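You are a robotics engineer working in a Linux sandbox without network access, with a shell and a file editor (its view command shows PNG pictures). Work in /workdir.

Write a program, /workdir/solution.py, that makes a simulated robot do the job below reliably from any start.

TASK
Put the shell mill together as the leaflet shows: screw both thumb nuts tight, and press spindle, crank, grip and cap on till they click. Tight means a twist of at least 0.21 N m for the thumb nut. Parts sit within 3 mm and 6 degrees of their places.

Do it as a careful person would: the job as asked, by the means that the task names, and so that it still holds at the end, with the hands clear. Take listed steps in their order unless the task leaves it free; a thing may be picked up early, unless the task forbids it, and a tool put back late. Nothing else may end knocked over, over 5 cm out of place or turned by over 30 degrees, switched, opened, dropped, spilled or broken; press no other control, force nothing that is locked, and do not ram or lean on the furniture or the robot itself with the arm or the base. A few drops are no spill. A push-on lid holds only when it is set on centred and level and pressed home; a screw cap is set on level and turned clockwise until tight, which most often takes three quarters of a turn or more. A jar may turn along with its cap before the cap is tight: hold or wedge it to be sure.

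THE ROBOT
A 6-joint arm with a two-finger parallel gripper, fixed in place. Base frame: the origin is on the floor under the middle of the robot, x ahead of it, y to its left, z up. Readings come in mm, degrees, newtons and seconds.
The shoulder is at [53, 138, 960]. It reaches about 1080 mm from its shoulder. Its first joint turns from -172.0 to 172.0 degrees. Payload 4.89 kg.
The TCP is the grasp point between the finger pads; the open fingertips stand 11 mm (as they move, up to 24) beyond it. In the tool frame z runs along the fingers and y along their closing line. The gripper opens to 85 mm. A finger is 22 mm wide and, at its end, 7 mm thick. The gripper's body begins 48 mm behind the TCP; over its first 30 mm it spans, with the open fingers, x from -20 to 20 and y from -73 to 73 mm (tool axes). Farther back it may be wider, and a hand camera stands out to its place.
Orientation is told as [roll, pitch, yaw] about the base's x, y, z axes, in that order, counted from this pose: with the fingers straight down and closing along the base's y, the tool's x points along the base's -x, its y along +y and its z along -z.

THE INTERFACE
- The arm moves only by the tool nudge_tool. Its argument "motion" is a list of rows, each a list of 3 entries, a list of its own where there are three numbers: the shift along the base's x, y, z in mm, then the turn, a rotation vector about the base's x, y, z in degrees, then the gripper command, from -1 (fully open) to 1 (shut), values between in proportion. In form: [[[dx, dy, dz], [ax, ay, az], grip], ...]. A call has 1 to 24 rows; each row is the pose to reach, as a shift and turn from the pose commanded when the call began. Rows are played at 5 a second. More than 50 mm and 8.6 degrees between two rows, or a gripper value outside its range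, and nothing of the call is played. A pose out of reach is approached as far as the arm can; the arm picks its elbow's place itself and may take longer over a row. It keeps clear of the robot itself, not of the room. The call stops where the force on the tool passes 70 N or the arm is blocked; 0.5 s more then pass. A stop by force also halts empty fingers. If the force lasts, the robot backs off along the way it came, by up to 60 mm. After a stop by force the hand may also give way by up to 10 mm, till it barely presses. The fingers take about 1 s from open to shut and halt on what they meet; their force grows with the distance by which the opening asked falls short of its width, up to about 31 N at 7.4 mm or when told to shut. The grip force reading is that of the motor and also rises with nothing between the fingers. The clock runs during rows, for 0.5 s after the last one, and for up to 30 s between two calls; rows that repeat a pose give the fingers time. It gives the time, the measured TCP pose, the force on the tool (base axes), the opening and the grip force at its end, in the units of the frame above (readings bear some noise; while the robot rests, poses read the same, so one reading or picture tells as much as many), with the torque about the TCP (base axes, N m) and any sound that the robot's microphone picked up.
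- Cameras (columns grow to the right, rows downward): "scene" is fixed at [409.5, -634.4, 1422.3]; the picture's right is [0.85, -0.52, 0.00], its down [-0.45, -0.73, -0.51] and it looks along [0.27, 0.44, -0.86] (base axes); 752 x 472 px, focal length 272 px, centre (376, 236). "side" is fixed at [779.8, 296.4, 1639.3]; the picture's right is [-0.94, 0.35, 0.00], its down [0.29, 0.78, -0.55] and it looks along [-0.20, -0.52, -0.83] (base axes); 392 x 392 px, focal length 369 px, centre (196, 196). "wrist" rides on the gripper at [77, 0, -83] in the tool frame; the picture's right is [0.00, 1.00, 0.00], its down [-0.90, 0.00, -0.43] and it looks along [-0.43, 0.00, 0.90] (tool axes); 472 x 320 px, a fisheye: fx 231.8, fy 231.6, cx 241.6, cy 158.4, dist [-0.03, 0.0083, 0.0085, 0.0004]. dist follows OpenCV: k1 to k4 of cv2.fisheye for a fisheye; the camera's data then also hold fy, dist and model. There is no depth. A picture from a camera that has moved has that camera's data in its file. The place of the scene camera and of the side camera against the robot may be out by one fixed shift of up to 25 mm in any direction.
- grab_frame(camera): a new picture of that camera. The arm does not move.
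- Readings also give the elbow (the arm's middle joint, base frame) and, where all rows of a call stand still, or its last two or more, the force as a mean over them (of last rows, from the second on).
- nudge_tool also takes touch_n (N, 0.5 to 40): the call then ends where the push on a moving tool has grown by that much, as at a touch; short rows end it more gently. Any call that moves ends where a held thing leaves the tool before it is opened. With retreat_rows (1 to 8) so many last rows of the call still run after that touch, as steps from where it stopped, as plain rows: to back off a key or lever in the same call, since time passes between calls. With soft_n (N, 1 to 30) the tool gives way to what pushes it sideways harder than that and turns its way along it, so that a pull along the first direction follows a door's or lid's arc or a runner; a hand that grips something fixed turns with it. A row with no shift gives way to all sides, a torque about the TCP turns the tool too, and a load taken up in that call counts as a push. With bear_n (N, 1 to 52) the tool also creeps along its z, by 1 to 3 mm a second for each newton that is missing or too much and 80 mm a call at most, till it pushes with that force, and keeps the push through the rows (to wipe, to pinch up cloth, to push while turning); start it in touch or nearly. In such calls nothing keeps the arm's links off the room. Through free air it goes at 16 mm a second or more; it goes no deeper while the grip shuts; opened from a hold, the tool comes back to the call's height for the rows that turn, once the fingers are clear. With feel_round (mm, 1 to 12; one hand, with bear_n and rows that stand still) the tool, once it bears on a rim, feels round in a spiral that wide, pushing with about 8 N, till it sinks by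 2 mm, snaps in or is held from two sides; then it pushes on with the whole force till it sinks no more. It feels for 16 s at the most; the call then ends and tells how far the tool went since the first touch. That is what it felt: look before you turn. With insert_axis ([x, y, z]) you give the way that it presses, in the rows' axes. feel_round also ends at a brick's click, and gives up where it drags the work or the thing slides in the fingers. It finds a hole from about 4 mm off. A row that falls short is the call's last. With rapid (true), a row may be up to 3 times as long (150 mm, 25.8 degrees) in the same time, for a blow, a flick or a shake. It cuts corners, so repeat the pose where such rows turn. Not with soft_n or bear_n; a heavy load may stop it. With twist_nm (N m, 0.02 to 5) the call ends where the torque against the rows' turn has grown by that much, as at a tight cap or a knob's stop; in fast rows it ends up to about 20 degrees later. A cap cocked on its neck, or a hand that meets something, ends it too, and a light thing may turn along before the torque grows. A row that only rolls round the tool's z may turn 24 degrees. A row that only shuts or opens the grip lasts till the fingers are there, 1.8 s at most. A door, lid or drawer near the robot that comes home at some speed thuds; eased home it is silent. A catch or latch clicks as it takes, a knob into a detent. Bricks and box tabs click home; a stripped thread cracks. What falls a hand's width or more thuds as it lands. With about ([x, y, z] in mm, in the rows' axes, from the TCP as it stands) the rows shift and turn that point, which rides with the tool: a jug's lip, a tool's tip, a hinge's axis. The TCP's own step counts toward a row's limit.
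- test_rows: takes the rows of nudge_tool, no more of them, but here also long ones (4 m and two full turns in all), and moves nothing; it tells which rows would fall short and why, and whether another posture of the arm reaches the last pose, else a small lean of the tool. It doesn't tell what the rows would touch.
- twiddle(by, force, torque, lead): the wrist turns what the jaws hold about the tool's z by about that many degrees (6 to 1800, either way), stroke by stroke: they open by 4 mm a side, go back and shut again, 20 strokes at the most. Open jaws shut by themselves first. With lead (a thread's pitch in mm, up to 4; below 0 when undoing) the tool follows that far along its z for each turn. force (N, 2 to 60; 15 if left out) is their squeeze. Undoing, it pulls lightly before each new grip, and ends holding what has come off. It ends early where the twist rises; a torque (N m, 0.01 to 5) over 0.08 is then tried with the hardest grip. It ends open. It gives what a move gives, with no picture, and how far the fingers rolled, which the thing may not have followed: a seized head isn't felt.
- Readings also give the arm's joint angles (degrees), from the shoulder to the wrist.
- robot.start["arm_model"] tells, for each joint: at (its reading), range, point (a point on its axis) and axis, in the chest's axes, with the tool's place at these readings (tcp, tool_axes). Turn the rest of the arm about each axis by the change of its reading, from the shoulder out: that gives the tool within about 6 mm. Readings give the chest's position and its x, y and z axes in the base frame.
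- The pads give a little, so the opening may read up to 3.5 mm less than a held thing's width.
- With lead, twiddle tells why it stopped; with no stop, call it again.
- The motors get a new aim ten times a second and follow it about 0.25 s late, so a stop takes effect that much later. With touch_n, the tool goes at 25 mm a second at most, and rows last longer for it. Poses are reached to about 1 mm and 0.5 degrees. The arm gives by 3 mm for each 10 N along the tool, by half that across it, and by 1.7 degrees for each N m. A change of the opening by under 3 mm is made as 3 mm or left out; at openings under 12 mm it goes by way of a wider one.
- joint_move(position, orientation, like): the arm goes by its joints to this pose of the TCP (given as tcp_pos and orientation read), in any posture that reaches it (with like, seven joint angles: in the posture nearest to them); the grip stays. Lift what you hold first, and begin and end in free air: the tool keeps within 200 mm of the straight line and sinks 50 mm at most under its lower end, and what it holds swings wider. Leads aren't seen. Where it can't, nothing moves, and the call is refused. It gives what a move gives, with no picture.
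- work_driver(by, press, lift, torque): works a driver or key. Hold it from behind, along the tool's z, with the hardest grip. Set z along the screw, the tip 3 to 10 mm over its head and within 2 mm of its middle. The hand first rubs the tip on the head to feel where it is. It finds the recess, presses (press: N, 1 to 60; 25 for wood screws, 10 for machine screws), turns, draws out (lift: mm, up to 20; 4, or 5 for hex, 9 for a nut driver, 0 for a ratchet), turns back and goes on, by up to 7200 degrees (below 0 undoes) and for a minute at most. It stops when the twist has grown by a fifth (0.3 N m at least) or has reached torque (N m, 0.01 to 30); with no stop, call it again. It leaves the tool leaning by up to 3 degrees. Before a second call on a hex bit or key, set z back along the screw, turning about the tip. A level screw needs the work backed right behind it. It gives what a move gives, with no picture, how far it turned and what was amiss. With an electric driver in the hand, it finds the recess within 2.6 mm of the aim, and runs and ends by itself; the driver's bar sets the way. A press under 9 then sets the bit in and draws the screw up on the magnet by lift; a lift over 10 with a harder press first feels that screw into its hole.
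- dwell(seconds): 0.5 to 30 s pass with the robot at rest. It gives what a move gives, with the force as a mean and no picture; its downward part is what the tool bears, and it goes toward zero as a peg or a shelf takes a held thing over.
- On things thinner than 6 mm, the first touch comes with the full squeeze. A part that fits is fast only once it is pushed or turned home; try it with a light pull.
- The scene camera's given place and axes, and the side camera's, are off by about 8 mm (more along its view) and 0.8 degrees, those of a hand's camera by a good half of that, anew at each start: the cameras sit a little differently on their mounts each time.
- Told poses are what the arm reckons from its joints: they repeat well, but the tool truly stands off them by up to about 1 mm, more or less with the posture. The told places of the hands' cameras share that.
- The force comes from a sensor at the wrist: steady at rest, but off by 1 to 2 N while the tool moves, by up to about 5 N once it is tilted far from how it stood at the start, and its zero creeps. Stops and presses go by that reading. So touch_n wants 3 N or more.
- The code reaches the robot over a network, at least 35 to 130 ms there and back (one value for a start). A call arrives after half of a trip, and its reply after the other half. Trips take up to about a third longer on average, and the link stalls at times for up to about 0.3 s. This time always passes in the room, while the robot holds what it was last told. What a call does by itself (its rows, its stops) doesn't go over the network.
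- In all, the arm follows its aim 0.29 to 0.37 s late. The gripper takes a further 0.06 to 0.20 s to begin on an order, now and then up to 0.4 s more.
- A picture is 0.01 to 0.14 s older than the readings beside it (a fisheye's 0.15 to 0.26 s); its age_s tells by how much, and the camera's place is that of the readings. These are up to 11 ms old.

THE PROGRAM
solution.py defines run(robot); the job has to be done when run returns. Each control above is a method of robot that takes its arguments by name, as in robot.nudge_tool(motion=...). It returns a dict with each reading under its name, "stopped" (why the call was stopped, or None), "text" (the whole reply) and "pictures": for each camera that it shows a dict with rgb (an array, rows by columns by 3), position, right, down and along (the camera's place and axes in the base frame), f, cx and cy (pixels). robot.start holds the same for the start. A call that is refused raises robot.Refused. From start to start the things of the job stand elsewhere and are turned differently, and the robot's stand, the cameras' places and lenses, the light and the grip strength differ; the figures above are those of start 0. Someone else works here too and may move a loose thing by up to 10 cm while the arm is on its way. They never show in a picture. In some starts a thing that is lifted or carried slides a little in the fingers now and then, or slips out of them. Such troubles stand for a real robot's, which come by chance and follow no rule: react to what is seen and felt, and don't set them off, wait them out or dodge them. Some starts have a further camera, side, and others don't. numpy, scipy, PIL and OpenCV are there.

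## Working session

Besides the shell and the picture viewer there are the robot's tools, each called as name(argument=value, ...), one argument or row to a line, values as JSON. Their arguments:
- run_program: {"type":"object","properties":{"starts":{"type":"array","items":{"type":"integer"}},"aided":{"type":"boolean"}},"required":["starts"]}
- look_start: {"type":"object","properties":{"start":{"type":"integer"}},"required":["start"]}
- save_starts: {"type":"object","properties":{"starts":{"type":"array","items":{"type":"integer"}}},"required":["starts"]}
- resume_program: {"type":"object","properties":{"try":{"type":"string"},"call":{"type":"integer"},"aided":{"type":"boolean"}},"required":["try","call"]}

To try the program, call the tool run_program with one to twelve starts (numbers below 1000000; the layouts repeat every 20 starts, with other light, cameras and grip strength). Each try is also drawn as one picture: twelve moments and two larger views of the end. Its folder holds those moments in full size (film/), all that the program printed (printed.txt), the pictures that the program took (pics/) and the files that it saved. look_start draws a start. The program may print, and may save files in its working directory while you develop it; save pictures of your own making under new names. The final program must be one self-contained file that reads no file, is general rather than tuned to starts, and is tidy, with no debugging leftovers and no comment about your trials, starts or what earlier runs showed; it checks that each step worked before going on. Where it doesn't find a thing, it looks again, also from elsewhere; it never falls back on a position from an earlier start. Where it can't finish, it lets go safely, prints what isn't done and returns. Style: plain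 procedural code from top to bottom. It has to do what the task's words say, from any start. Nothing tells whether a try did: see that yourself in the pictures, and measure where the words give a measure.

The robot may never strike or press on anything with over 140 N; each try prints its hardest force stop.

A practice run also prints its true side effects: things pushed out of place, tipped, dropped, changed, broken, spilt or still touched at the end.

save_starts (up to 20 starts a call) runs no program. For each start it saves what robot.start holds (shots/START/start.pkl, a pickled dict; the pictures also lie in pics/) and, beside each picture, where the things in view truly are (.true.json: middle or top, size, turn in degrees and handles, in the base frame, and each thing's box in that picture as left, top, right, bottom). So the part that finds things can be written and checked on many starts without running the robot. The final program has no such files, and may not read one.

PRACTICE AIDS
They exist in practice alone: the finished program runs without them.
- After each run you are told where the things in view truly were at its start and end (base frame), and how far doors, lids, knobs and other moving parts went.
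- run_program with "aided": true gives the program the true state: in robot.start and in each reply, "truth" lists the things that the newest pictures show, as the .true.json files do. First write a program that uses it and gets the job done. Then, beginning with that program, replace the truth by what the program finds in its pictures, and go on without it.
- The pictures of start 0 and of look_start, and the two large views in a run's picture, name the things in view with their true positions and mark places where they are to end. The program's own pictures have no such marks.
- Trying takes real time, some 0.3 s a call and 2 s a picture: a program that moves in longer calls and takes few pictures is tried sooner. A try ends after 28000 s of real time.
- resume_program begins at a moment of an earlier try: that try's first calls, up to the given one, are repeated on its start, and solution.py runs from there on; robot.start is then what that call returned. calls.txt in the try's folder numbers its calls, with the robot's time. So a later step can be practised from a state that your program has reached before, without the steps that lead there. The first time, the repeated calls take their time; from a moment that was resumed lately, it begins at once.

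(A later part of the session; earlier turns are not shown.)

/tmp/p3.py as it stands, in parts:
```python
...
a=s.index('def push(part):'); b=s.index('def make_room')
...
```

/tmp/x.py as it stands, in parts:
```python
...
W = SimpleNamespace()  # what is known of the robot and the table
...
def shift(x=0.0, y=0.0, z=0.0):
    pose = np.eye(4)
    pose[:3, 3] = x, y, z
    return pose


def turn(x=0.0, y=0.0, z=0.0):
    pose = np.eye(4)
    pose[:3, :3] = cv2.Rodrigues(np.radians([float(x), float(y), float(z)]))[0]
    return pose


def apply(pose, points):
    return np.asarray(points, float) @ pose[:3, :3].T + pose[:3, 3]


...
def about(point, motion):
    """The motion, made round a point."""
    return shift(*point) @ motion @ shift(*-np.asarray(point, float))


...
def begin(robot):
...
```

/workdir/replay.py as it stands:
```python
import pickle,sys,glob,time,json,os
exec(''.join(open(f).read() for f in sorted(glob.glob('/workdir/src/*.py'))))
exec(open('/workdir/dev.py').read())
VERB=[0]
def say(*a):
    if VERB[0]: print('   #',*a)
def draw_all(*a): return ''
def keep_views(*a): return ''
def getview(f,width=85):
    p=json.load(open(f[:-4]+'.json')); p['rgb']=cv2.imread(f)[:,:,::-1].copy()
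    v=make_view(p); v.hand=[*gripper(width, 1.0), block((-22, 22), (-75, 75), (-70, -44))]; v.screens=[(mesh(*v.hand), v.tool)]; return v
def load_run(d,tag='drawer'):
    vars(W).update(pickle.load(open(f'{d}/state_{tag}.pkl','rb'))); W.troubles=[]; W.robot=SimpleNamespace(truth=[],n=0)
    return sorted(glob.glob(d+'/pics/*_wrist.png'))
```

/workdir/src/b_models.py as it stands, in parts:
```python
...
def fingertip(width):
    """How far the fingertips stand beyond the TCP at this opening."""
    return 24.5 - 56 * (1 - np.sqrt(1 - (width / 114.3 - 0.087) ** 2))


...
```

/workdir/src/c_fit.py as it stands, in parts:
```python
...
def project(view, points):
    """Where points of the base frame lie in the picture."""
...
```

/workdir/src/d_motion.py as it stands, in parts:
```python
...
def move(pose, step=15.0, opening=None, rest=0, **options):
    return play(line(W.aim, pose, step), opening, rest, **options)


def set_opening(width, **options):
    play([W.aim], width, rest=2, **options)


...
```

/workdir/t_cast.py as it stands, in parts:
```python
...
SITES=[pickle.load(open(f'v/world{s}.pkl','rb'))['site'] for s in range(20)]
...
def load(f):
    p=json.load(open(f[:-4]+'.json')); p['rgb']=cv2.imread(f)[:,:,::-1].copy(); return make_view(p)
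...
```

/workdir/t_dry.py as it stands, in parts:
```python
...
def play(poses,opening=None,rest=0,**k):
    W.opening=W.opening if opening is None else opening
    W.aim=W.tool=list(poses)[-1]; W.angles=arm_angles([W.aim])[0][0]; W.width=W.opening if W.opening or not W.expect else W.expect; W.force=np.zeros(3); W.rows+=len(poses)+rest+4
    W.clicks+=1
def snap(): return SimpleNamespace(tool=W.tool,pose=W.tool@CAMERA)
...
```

View /workdir/runs/040_start150/film.png

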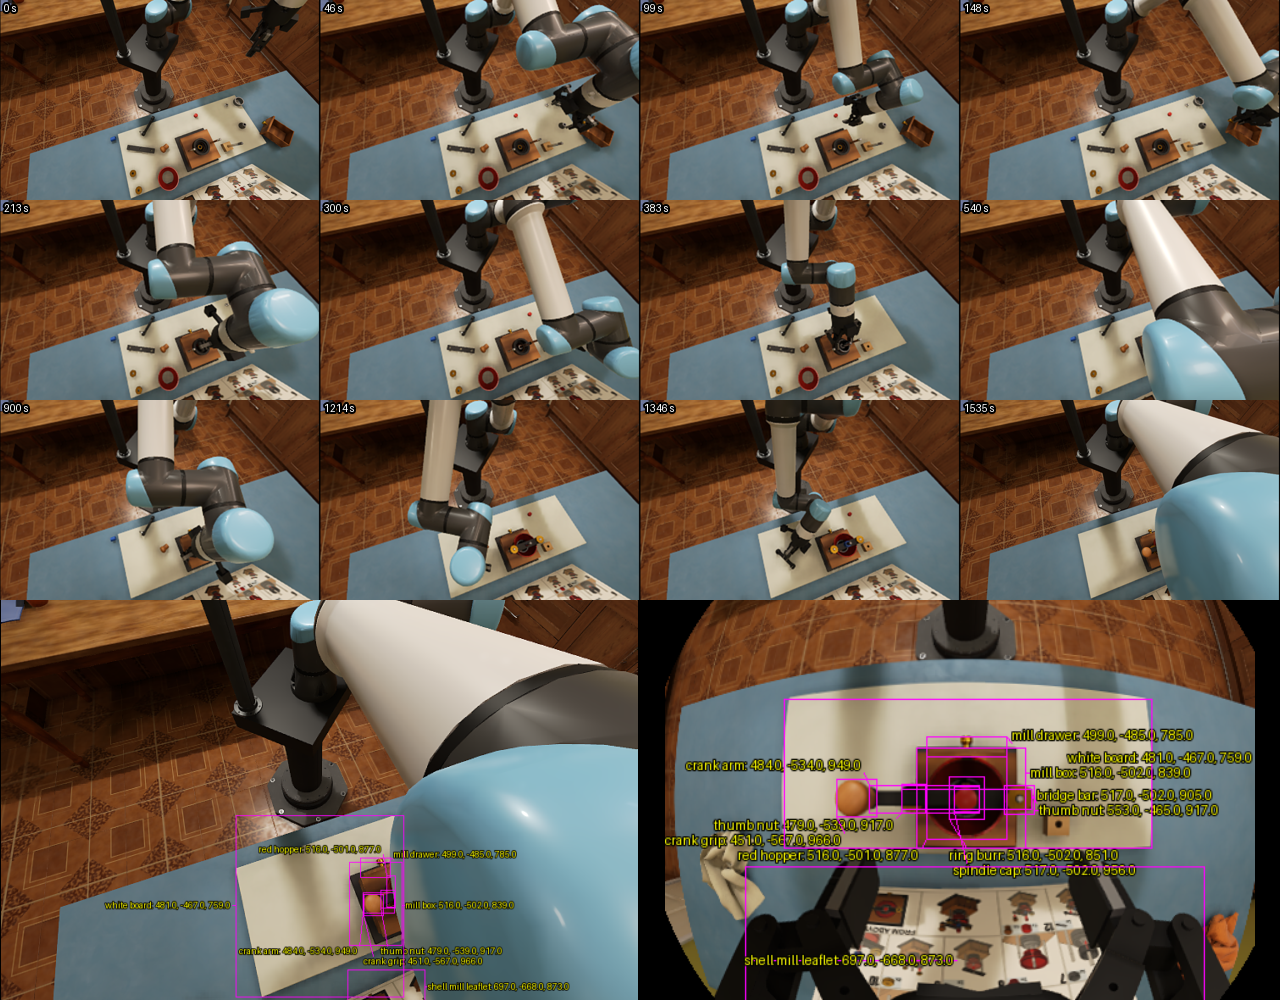

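```bash
cd /workdir; cat > t_hist.py <<'E'
# from a tidy run's pictures: the sequence of standard views (M = pair of mill views, S = survey pass)
exec(open('t_cast.py').read().split("if __name__")[0])
def seq(d):
    s=int(d.split('start')[1]); S=SITES[s%20]; out=[]
    for f in sorted(glob.glob(d+'/pics/*_wrist.json'))[1:]:
        p=json.load(open(f)); c=apply(inv(S),p['position']); a=np.array(p['along'])@S[:3,:3]
        if norm(c-(0,0,390))<12 and a[2]<-.99: out.append(('M',f))
        elif abs(abs(a[0])-.43)<.04 and abs(a[1])<.04 and c[2]>295 and -80<c[1]<-25: out.append(('s',f))
        else: out.append(('.',f))
    return out
if __name__=='__main__':
    for d in sorted(glob.glob(f'runs/{sys.argv[1]}_start*')):
        t=''.join(k for k,_ in seq(d)); print(d[-3:],t.count('M'),t.count('sssss'),t)
E
python3 t_hist.py 040
python3 - <<'E'
import sys; sys.argv=['x']
exec(open('t_hist.py').read().split("if __name__=='__main__':\n    for d in sorted(glob.glob(f'runs")[0])
rows=[]
for s in (148,150):
    q=seq(f'runs/040_start{s}'); idx=[i for i,(k,_) in enumerate(q) if k=='M']
    row=[]
    for i in idx[2:6]:
        im=cv2.imread(q[i][1][:-5]+'.png')[110:210,190:290]; row.append(cv2.resize(im,None,fx=3.2,fy=3.2,interpolation=cv2.INTER_CUBIC))
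    rows.append(np.hstack(row))
cv2.imwrite('v/spr.png',np.vstack(rows))
E
```

```text
132 15 2 ........sssssss.M.......M.......M.....Msssssss.......M.......M.......M.......M.......M........M...........M.......M........M........M........M
143 14 1 ........sssssss.M.......M.......M...........M.......M.........M.......M.......M........M...............M........M............M............M........M
144 15 2 ........sssssss.M...............M.......M.......M.......M.......M.......M.......M........M...........M.....Msssssss.......M............M........M........M
145 14 1 ........sssssss.M...........M.......M...........M.......M.......M.......M.......M........M...........M.......M........M........M........M
146 14 2 ........sssssss.M..sssssss............M.......M.......M.......M.......M.......M.......M........M...........M.......M............M........M........M
147 14 2 ........sssssss.M.......M.......M.......M.......M.......M.......M..........M....sssssss........M...........M.......M............M........M........M
148 14 2 ........sssssss.M...........M.......M.......M..sssssss.......M.......M.......M.......M........M...........M.......M............M............M........M
149 15 2 ........sssssss.M.......M.......M.......M.....Msssssss.......M.......M.......M.......M........M...........M.......M........M........M........M
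150 16 3 ........sssssss.M...........M.......M.......M.......M.......M.......M.......M.....Msssssss........M...........M............M.....Msssssss............M........M........M
151 14 1 ........sssssss.M...........M.......M.......M.......M........M.......M.......M........M...........M.......M........M........M........M
152 15 3 ........sssssss.M.......M.......M..sssssss.......M.......M........M.......M.......M........M...........M.......M..........Msssssss.............M........M........M
153 14 1 ........sssssss.M.......M.......M...........M.......M........M............M.......M........M...........M.......M...............M............M........M
```

View /workdir/v/spr.png

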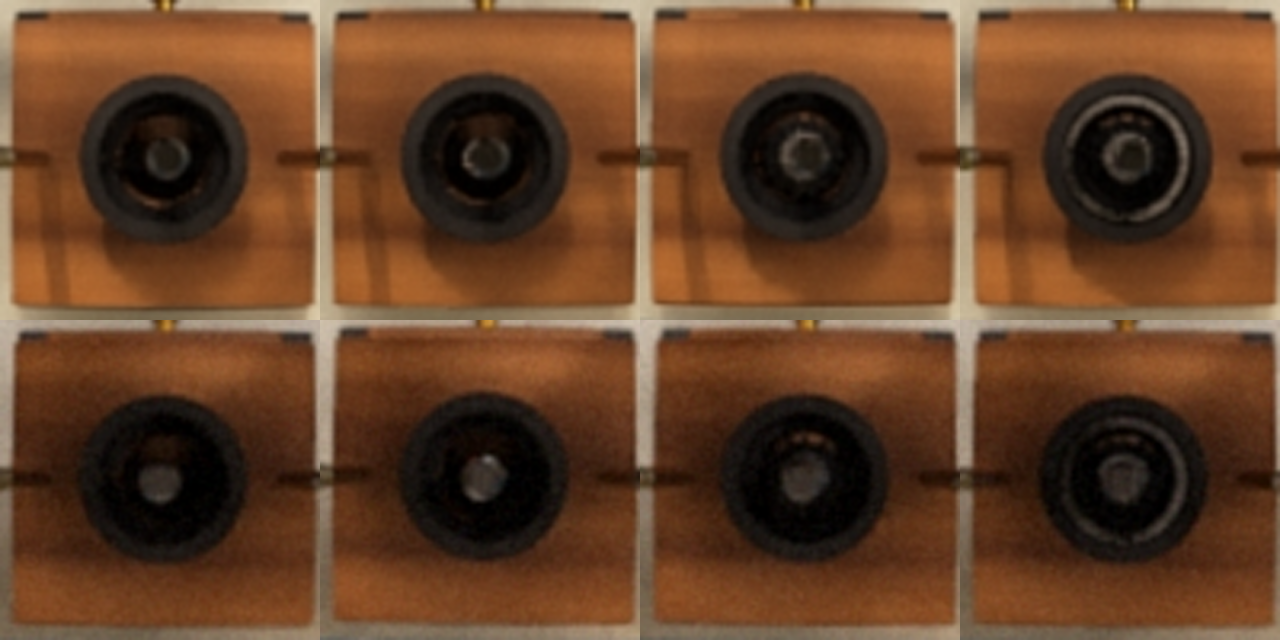

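```bash
cd /workdir; python3 - <<'E'
import sys; sys.argv=['x']
exec(open('t_hist.py').read().split("if __name__=='__main__':\n    for d in sorted(glob.glob(f'runs")[0])
rows=[]
for s in (148,150):
    q=seq(f'runs/040_start{s}'); idx=[i for i,(k,_) in enumerate(q) if k=='M']
    row=[]
    for i in (idx[2]-1,idx[3]-1,idx[2]-2,idx[3]-2):
        v=load(q[i][1][:-5]+'.png'); c,r=project(v,apply(SITES[s%20],(0,0,90))).astype(int)
        im=255*(v.image[r-40:r+40,c-40:c+40,::-1]/255)**.5; row.append(cv2.resize(im,None,fx=4,fy=4,interpolation=cv2.INTER_CUBIC))
    rows.append(np.hstack(row))
cv2.imwrite('v/spr.png',np.vstack(rows))
E
cat exp_nut.py
```

```text
def tr(tag):
    snap(); say(tag, [(t['name'][:3], np.round(apply(inv(W.site), t['centre']), 0).tolist(), t['tilt'], t['yaw']) for t in W.robot.truth if t['name'] in ('thumb nut', 'mill box', 'bridge bar')])
def run(robot):
    restore(robot, '021_start12', 'left_nut', 243)
    note(robot.start); W.aim = W.tool; W.opening = W.width; W.held = None
    tr('begin'); home = W.aim
    def regrip():
        set_opening(41); move(home, rest=1); set_opening(0); return W.aim
    for tq in (0.3, 0.35, 0.4, 0.4, 0.5, 0.6, 0.8):
        set_opening(41); move(home, rest=1)
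        note(W.robot.twiddle(by=360, force=25, torque=tq, lead=1.25)); W.aim = W.tool; W.opening = W.width; tr(f'twiddle {tq}')
        s = regrip(); T = []
        for a in np.arange(1, 7, 1.0): play([s @ turn(z=a)] * 2); T.append(W.reply['torque'][2])
        tr(f'slow 6 {T}')[ WARN:0@2.094] global loadsave.cpp:1063 imwrite_ Unsupported depth image for selected encoder is fallbacked to CV_8U.
```

View /workdir/v/spr.png

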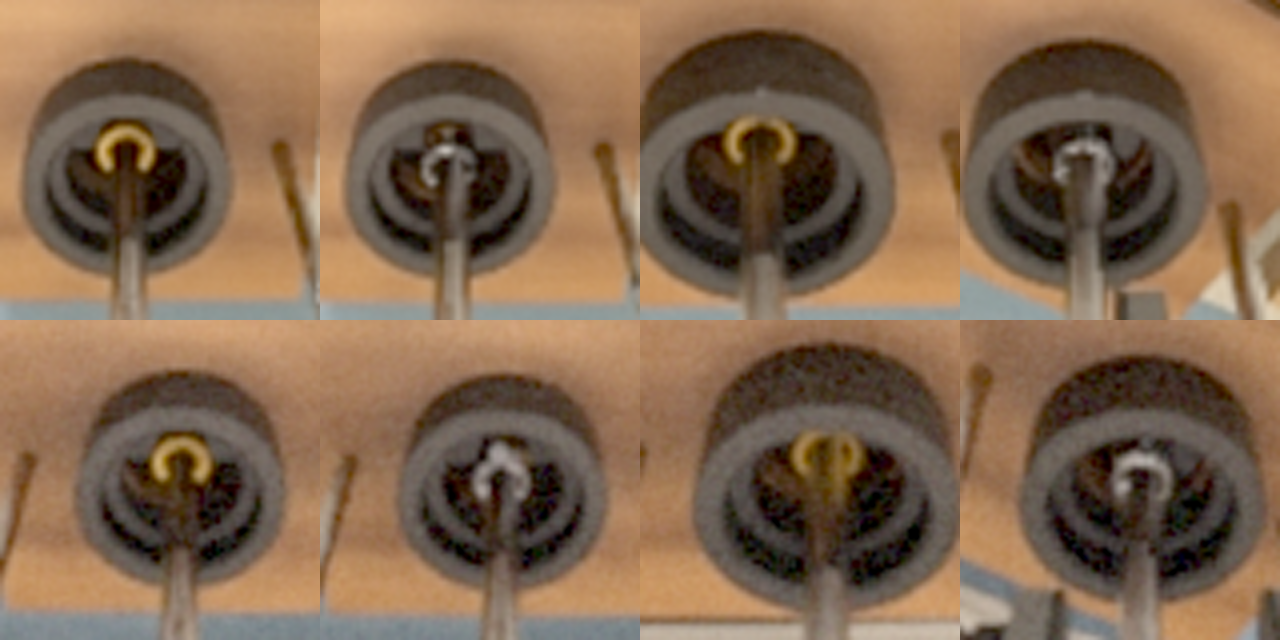

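```bash
cd /workdir; cat build.sh; sed -n 1,60p dev.py | cut -c1-200; for d in runs/040_start*; do echo ${d##*start} $(grep twiddle $d/calls.txt | awk '{printf "%s ",$1}'); done; cat > exp_tq.py <<'E'
def nut_truth(p):
    return min((t for t in W.robot.truth if t['name']=='thumb nut'), key=lambda t: norm(np.array(t['centre'])-p))
def run(robot):
    robot = Logged(robot) if 'Logged' in globals() else robot
    begin(robot); W.opening = W.width; snap()
    nuts = [np.array(t['centre'], float) for t in W.robot.truth if t['name']=='thumb nut']
    nuts.sort(key=lambda p: norm(p - W.tool[:3,3]))
    home = W.aim.copy()
    for n, p in enumerate(nuts):
        if n:
            move(shift(z=60) @ W.aim, 8, rest=1)
            goal = shift(*(p - nuts[0])) @ about(home[:3,3], turn(z=0)) @ home
            move(shift(z=60) @ goal, 8, rest=1); move(goal, 8, rest=1)
        top = W.aim.copy(); goal = top.copy(); goal[:3,3] = p[0], p[1], p[2] + 2.1 - 6.5 + fingertip(27.4)
        move(shift(z=25) @ goal, 5, rest=1); move(goal, 3, rest=1, touch_n=6)
        set_opening(0, soft_n=8); play([W.aim]*3); s = W.aim; t0 = W.reply['torque'][2]; snap(); y0 = nut_truth(p)['yaw']; out = []
        for a in np.arange(1.5, 16, 1.5):
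            play([s @ turn(z=a)] * 2); tq = W.reply['torque'][2] - t0; snap()
            out.append(f"{a}:{tq:.2f}/{(y0 - nut_truth(p)['yaw'] + 180) % 360 - 180:.0f}")
        print('nut', n, 'w', round(W.width,1), 'hand deg:twist/nut deg', ' '.join(out))
        set_opening(40); move(top, 5, rest=1)
E
cat main_dev.py
```

```text
#!/bin/bash
cd /workdir; cat src/*.py dev.py "$@" > solution.py; python3 -m py_compile solution.py


# ---------------------------------------------------------------- DEV
import pickle, os, time, traceback
np.set_printoptions(precision=2, suppress=True, linewidth=200)
NAMES = {'mill drawer': 'drawer', 'coil spring': 'spring', 'cone burr': 'cone', 'ring burr': 'ring', 'red hopper': 'hopper', 'bridge bar': 'bar', 'blue spacer': 'spacer', 'mill spindle': 'spindle', 't
class Proxy:
    def __init__(s, robot): s.r = robot; s.start = robot.start; s.Refused = robot.Refused; s.n = 0; s.spent = {}; s.t0 = time.time(); s.truth = robot.start.get('truth', []); s.log = open('log.txt', 'w
    def __getattr__(s, name):
        f = getattr(s.r, name)
        def call(**k):
            t0 = time.time(); r = f(**k); s.n += 1; s.spent[name] = s.spent.get(name, 0) + time.time() - t0
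            if 'truth' in r: s.truth = r['truth']
            if 'tcp_pos' in r:
                known = ('time', 'tcp_pos', 'orientation', 'contact_force', 'torque', 'width', 'grasp_force', 'joint angles', 'elbow', 'joints allow', 'chest', 'mean force', 'truth', 'stops so far')
                extra = [l for l in r['text'].split('\n') if not l.startswith(known)]
                p = apply(inv(W.site), np.array(r['tcp_pos']) + W.bias) if hasattr(W, 'site') else r['tcp_pos']
                F = np.array(r['contact_force']) @ W.site[:3, :3] if hasattr(W, 'site') else 0
                print(s.n, name, len(k.get('motion', [])), {a: b for a, b in k.items() if a != 'motion'}, 't', r['time'], 'p', np.round(p, 1), 'F', np.round(F, 1), 'T', r['torque'], 'w', r['width'], r
            else: print(s.n, name, k if name != 'test_rows' else r['text'], file=s.log, flush=True)
            return r
        return call
def say(*a):
    print('   #', *a, file=W.robot.log, flush=True)
def desc(pose, frame=None):
    T = inv(W.site if frame is None else frame) @ pose
    return f'{np.round(T[:3, 3], 1)} ax {np.round(np.degrees(np.arcsin(np.clip(T[:2, 2], -1, 1))), 1)} tilt {tilt(T):.1f} yaw {heading(T[:3, 0]):.1f}'
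def true_pose(kind=None):
    return [(NAMES[t['name']], np.round(apply(inv(W.site), t['centre']), 1).tolist(), t['tilt'], t['yaw']) for t in W.robot.truth if t['name'] in NAMES and kind in (None, NAMES[t['name']])]
def keep(tag):
    pickle.dump({k: v for k, v in vars(W).items() if k not in ('robot', 'before', 'troubles')}, open(f'state_{tag}.pkl', 'wb')); say('KEEP', tag, 'sim', W.reply['time'], 'real', round(time.time() - W.
def restore(robot, run, tag, n):
    import glob
    vars(W).update(pickle.load(open(glob.glob(f"/workdir/runs/{run:03d}_*/state_{tag}.pkl" if isinstance(run, int) else f"/workdir/runs/{run}/state_{tag}.pkl")[0], 'rb'))); W.robot = Proxy(robot); W.r
def draw(name, view, items, size=400):
    P = [project(view, outline(s, T, view)[0]) for s, T in items]
    uv = project(view, apply(items[0][1], items[0][0].corners)); c = (uv.max(0) + uv.min(0)) / 2; k = size / ((uv.max(0) - uv.min(0)).max() + 30)
    A = np.array([[-k, 0, size / 2 + k * c[0]], [0, -k, size / 2 + k * c[1]]])
    im = cv2.warpAffine((255 * (view.image / 255) ** .65).astype(np.uint8), A, (size, size), flags=cv2.INTER_CUBIC)[:, :, ::-1].copy()
    for uv, col in zip(P, ((0, 255, 0), (255, 255, 0), (255, 0, 255))):
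        for p in uv @ A[:, :2].T + A[:, 2]: cv2.circle(im, (int(p[0] * 8), int(p[1] * 8)), 8, col, -1, cv2.LINE_AA, 3)
    if name: cv2.imwrite(f'd{W.robot.n:03d}_{name}.png', im)
    return im

def miss(kind, pose):
    ts = [t for t in getattr(W.robot, 'truth', []) if NAMES.get(t['name']) == kind]
    if not ts: return ''
    m = apply(pose, SHAPES[kind].middle); t = min(ts, key=lambda t: norm(m - t['centre']))
    return f"TRUTH-off {np.round((t['centre'] - m) @ W.site[:3, :3], 1)} tilt {t['tilt']}"
def draw_all(name, views, pose):
    shape = SHAPES[name.split('_')[-1]]
    cv2.imwrite(f'd{W.robot.n:03d}_{name}.jpg', np.hstack([draw(None, v, [(shape, pose)], 220) for v in views[-2:]])); return ''
def in_hand_report(view, pose, share):
    k = W.held.kind; now = inv(view.tool) @ pose; draw_all('hand_' + k, [view], pose)
    return np.round(apply(now - W.in_hand, SHAPES[k].middle), 1), np.round(rotvec(now @ inv(W.in_hand)), 1), round(share, 2), miss(k, view.tool @ W.in_hand)
def keep_views(tag, part, views):
    if tag == 'ex' and not W.fallen: return ''
    slim = lambda vs: [(v.lens, v.hand) for v in vs]
    pickle.dump(dict(W={k: v for k, v in vars(W).items() if k not in ('robot', 'before', 'reply', 'troubles')}, part=part, before=slim(W.before), views=slim(views), truth=W.robot.truth), open(f'k{W.ro
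132 273 274 275 306 307 308 314 321 328
143 264 265 266 313 314 315 321 328 335
144 280 281 282 313 314 315 321 328 335
145 275 276 277 310 311 312 318 324 325 331
146 280 281 282 313 314 315 321 322 329 335
147 291 292 293 324 325 326 332 338 345
148 281 282 283 314 315 316 322 328 335 336
149 274 275 276 309 310 311 317 323 330
150 288 289 290 321 322 323 329 336 337 343
151 266 267 268 299 300 301 307 314 315 321
152 266 267 268 298 299 300 306 313 319 320
153 281 282 283 314 315 316 322 329 336 337
_run = run
def run(robot): _run(Proxy(robot))
```

```bash
cd /workdir; sed -i "s/    robot = Logged(robot) if 'Logged' in globals() else robot/    robot = Proxy(robot)/" exp_tq.py; ./build.sh exp_tq.py; sed -n 320,326p runs/040_start151/calls.txt; sed -n 319,324p runs/040_start152/calls.txt
```

```text
320 1021.9 s nudge_tool
321 1035.8 s twiddle
322 1037.1 s nudge_tool
323 1039.2 s nudge_tool
324 1041.7 s nudge_tool
325 1041.8 s grab_frame
326 1047.1 s nudge_tool
319 1113.0 s twiddle
320 1128.0 s twiddle
321 1129.4 s nudge_tool
322 1131.6 s nudge_tool
323 1134.2 s nudge_tool
324 1134.3 s grab_frame
```

resume_program(
  try="040_start151",
  call=323,
  aided=true,
)

```text
start 151: the program ran to its end; ended at 1094 s after 58 calls; force stops 0; side effects: none; picture: runs/041_start151/film.png
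truly, at the start (base frame, mm): mill drawer middle [596.0, -10.0, 774.0], turned -68.0 degrees; coil spring middle [450.0, -120.0, 756.0], turned -174.0 degrees; cone burr middle [376.0, -199.0, 764.0], turned 142.0 degrees; ring burr middle [680.0, -194.0, 761.0], turned -42.0 degrees; red hopper middle [306.0, -525.0, 773.0], turned 47.0 degrees; bridge bar middle [276.0, -438.0, 755.0], turned -135.0 degrees; blue spacer middle [196.0, -364.0, 762.0], turned -60.0 degrees; mill spindle middle [573.0, -290.0, 821.0], turned -135.0 degrees; thumb nut middle [163.0, -536.0, 757.0], turned -45.0 degrees; thumb nut middle [241.0, -564.0, 757.0], turned -123.0 degrees; crank arm middle [237.0, -379.0, 765.0], turned -135.0 degrees; crank grip middle [84.0, -467.0, 764.0], turned 49.0 degrees; spindle cap middle [742.0, -144.0, 749.0], turned 2.0 degrees; mill box middle [445.0, -361.0, 839.0], turned -135.0 degrees; shell mill leaflet middle [615.0, -611.0, 873.0], turned -128.0 degrees; white board middle [410.0, -325.0, 759.0], turned -135.0 degrees
truly, at the end (base frame, mm): mill drawer middle [428.0, -344.0, 785.0], turned -135.0 degrees; coil spring middle [444.0, -361.0, 833.0], turned 167.0 degrees; cone burr middle [445.0, -361.0, 853.0], turned 157.0 degrees; ring burr middle [445.0, -361.0, 851.0], turned -31.0 degrees; red hopper middle [446.0, -360.0, 877.0], turned -12.0 degrees; bridge bar middle [445.0, -361.0, 905.0], turned -136.0 degrees; blue spacer middle [196.0, -364.0, 762.0], turned -60.0 degrees; mill spindle middle [445.0, -361.0, 886.0], turned -141.0 degrees; thumb nut middle [482.0, -324.0, 917.0], turned -65.0 degrees; thumb nut middle [408.0, -397.0, 917.0], turned -76.0 degrees; crank arm middle [237.0, -379.0, 765.0], turned -135.0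 degrees; crank grip middle [83.0, -466.0, 763.0], turned 55.0 degrees; spindle cap middle [742.0, -144.0, 749.0], turned 2.0 degrees; mill box middle [445.0, -361.0, 839.0], turned -135.0 degrees; white board middle [410.0, -325.0, 759.0], turned -135.0 degrees; shell mill leaflet middle [615.0, -611.0, 873.0], turned -128.0 degrees
nut 0 w 27.7 hand deg:twist/nut deg 1.5:0.21/0 3.0:0.22/1 4.5:0.24/2 6.0:0.26/3 7.5:0.23/4 9.0:0.20/6 10.5:0.25/7 12.0:0.32/8 13.5:0.18/9 15.0:0.25/10
nut 1 w 27.1 hand deg:twist/nut deg 1.5:0.28/0 3.0:0.22/0 4.5:0.12/0 6.0:0.12/0 7.5:0.07/0 9.0:0.11/0 10.5:0.06/0 12.0:0.04/0 13.5:0.04/0 15.0:-0.04/0
```

```bash
cd /workdir; cp final_037.py solution.py; sed 's/  */ /g' runs/041_start151/log.txt | grep -v grab_frame | cut -c1-200; grep -l "slow" runs/*/log.txt
```

```text
2 nudge_tool 3 {} t 1040.6 p [ 481.9 -324.9 961.3] F 0 T [0.05, -0.1, 0.01] w 39.3 0.0 
3 nudge_tool 10 {'touch_n': 6} t 1043.3 p [ 482.5 -325.4 936.7] F 0 T [0.0, -0.09, 0.02] w 39.3 0.1 
4 nudge_tool 3 {'soft_n': 8} t 1045.0 p [ 482.5 -324.4 936.5] F 0 T [-0.03, 0.0, 0.08] w 27.1 37.2 
5 nudge_tool 3 {} t 1046.3 p [ 482.5 -324.4 936.5] F 0 T [-0.08, 0.04, 0.1] w 27.1 36.5 
7 nudge_tool 2 {} t 1047.5 p [ 482.3 -324.5 936.5] F 0 T [0.03, -0.06, 0.31] w 27.1 36.7 
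9 nudge_tool 2 {} t 1048.7 p [ 482.1 -324.6 936.5] F 0 T [0.08, -0.06, 0.32] w 27.1 37.1 
11 nudge_tool 2 {} t 1049.9 p [ 482.2 -324.5 936.5] F 0 T [0.25, 0.06, 0.34] w 27.7 37.0 
13 nudge_tool 2 {} t 1051.1 p [ 482.2 -324.5 936.5] F 0 T [0.1, -0.02, 0.36] w 27.7 36.6 
15 nudge_tool 2 {} t 1052.2 p [ 482.1 -324.5 936.5] F 0 T [0.2, -0.02, 0.33] w 27.7 36.5 
17 nudge_tool 2 {} t 1053.4 p [ 482.1 -324.5 936.5] F 0 T [0.18, 0.01, 0.3] w 27.7 36.4 
19 nudge_tool 2 {} t 1054.6 p [ 482.1 -324.5 936.4] F 0 T [-0.17, 0.04, 0.35] w 27.7 37.1 
21 nudge_tool 2 {} t 1055.8 p [ 482.1 -324.5 936.4] F 0 T [-0.02, -0.03, 0.42] w 27.7 36.3 
23 nudge_tool 2 {} t 1057.0 p [ 482.2 -324.5 936.4] F 0 T [0.18, -0.18, 0.28] w 27.7 36.6 
25 nudge_tool 2 {} t 1058.2 p [ 482.2 -324.5 936.4] F 0 T [0.07, -0.07, 0.35] w 27.7 36.6 
27 nudge_tool 3 {} t 1060.0 p [ 481.5 -325.4 936. ] F 0 T [0.07, -0.09, 0.03] w 40.3 0.1 
28 nudge_tool 8 {} t 1062.3 p [ 482.1 -324.5 967.1] F 0 T [0.09, -0.14, 0.01] w 40.3 0.0 
29 nudge_tool 9 {} t 1064.8 p [ 482. -324. 1027.5] F 0 T [0.07, -0.11, 0.01] w 40.3 0.1 
30 nudge_tool 14 {} t 1068.3 p [ 407.8 -397.1 1027.5] F 0 T [-0.01, -0.02, 0.01] w 40.3 0.1 
31 nudge_tool 9 {} t 1070.8 p [ 407.9 -397.4 967.6] F 0 T [0.03, -0.07, 0.02] w 40.3 0.0 
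32 nudge_tool 3 {} t 1072.1 p [ 407.9 -397.5 961.5] F 0 T [0.05, -0.03, 0.03] w 40.3 0.2 
33 nudge_tool 10 {'touch_n': 6} t 1074.8 p [ 408.4 -398.6 936.4] F 0 T [-0.01, -0.06, 0.02] w 40.3 0.1 
34 nudge_tool 3 {'soft_n': 8} t 1076.7 p [ 407.9 -397.7 936.7] F 0 T [-0.17, -0.1, 0.03] w 28.1 37.1 
35 nudge_tool 3 {} t 1078.0 p [ 407.9 -397.8 936.6] F 0 T [0.06, 0.03, 0.04] w 28.1 37.0 
37 nudge_tool 2 {} t 1079.2 p [ 407.9 -397.7 936.6] F 0 T [-0.04, -0.04, 0.32] w 28.1 37.1 
39 nudge_tool 2 {} t 1080.3 p [ 408. -397.6 936.6] F 0 T [0.02, -0.08, 0.26] w 28.1 36.8 
41 nudge_tool 2 {} t 1081.5 p [ 408. -397.6 936.6] F 0 T [-0.12, -0.11, 0.16] w 28.1 37.2 
43 nudge_tool 2 {} t 1082.7 p [ 408.1 -397.6 936.6] F 0 T [0.04, -0.08, 0.16] w 28.1 37.0 
45 nudge_tool 2 {} t 1083.9 p [ 408.1 -397.6 936.6] F 0 T [0.12, 0.03, 0.11] w 28.1 37.3 
47 nudge_tool 2 {} t 1085.1 p [ 408.2 -397.6 936.6] F 0 T [0.06, -0.08, 0.15] w 28.1 37.0 
49 nudge_tool 2 {} t 1086.3 p [ 408.2 -397.6 936.5] F 0 T [0.16, 0.02, 0.1] w 27.7 36.5 
51 nudge_tool 2 {} t 1087.5 p [ 408.2 -397.6 936.5] F 0 T [0.18, 0.02, 0.08] w 27.7 37.0 
53 nudge_tool 2 {} t 1088.7 p [ 408.2 -397.6 936.5] F 0 T [-0.03, 0.04, 0.08] w 27.7 37.0 
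55 nudge_tool 2 {} t 1089.8 p [ 408.3 -397.6 936.5] F 0 T [-0.02, 0.11, 0.0] w 27.1 36.5 
57 nudge_tool 3 {} t 1091.7 p [ 408.2 -397.6 936.5] F 0 T [-0.1, 0.06, 0.02] w 40.3 0.1 
58 nudge_tool 8 {} t 1093.9 p [ 407.9 -397. 967.6] F 0 T [0.03, -0.13, 0.01] w 40.3 0.0 
runs/023_start12/log.txt
runs/024_start12/log.txt
```

```bash
cd /workdir; cmp solution.py runs/040_start151/solution.py && echo same; grep -n "open(\|pickle\|truth\|say(\|print(" solution.py
```

```text
same
1866:        print('The mill is put together.')
1868:        print(f'Gave up: {error}. Not done: {", ".join(steps)}.')
```

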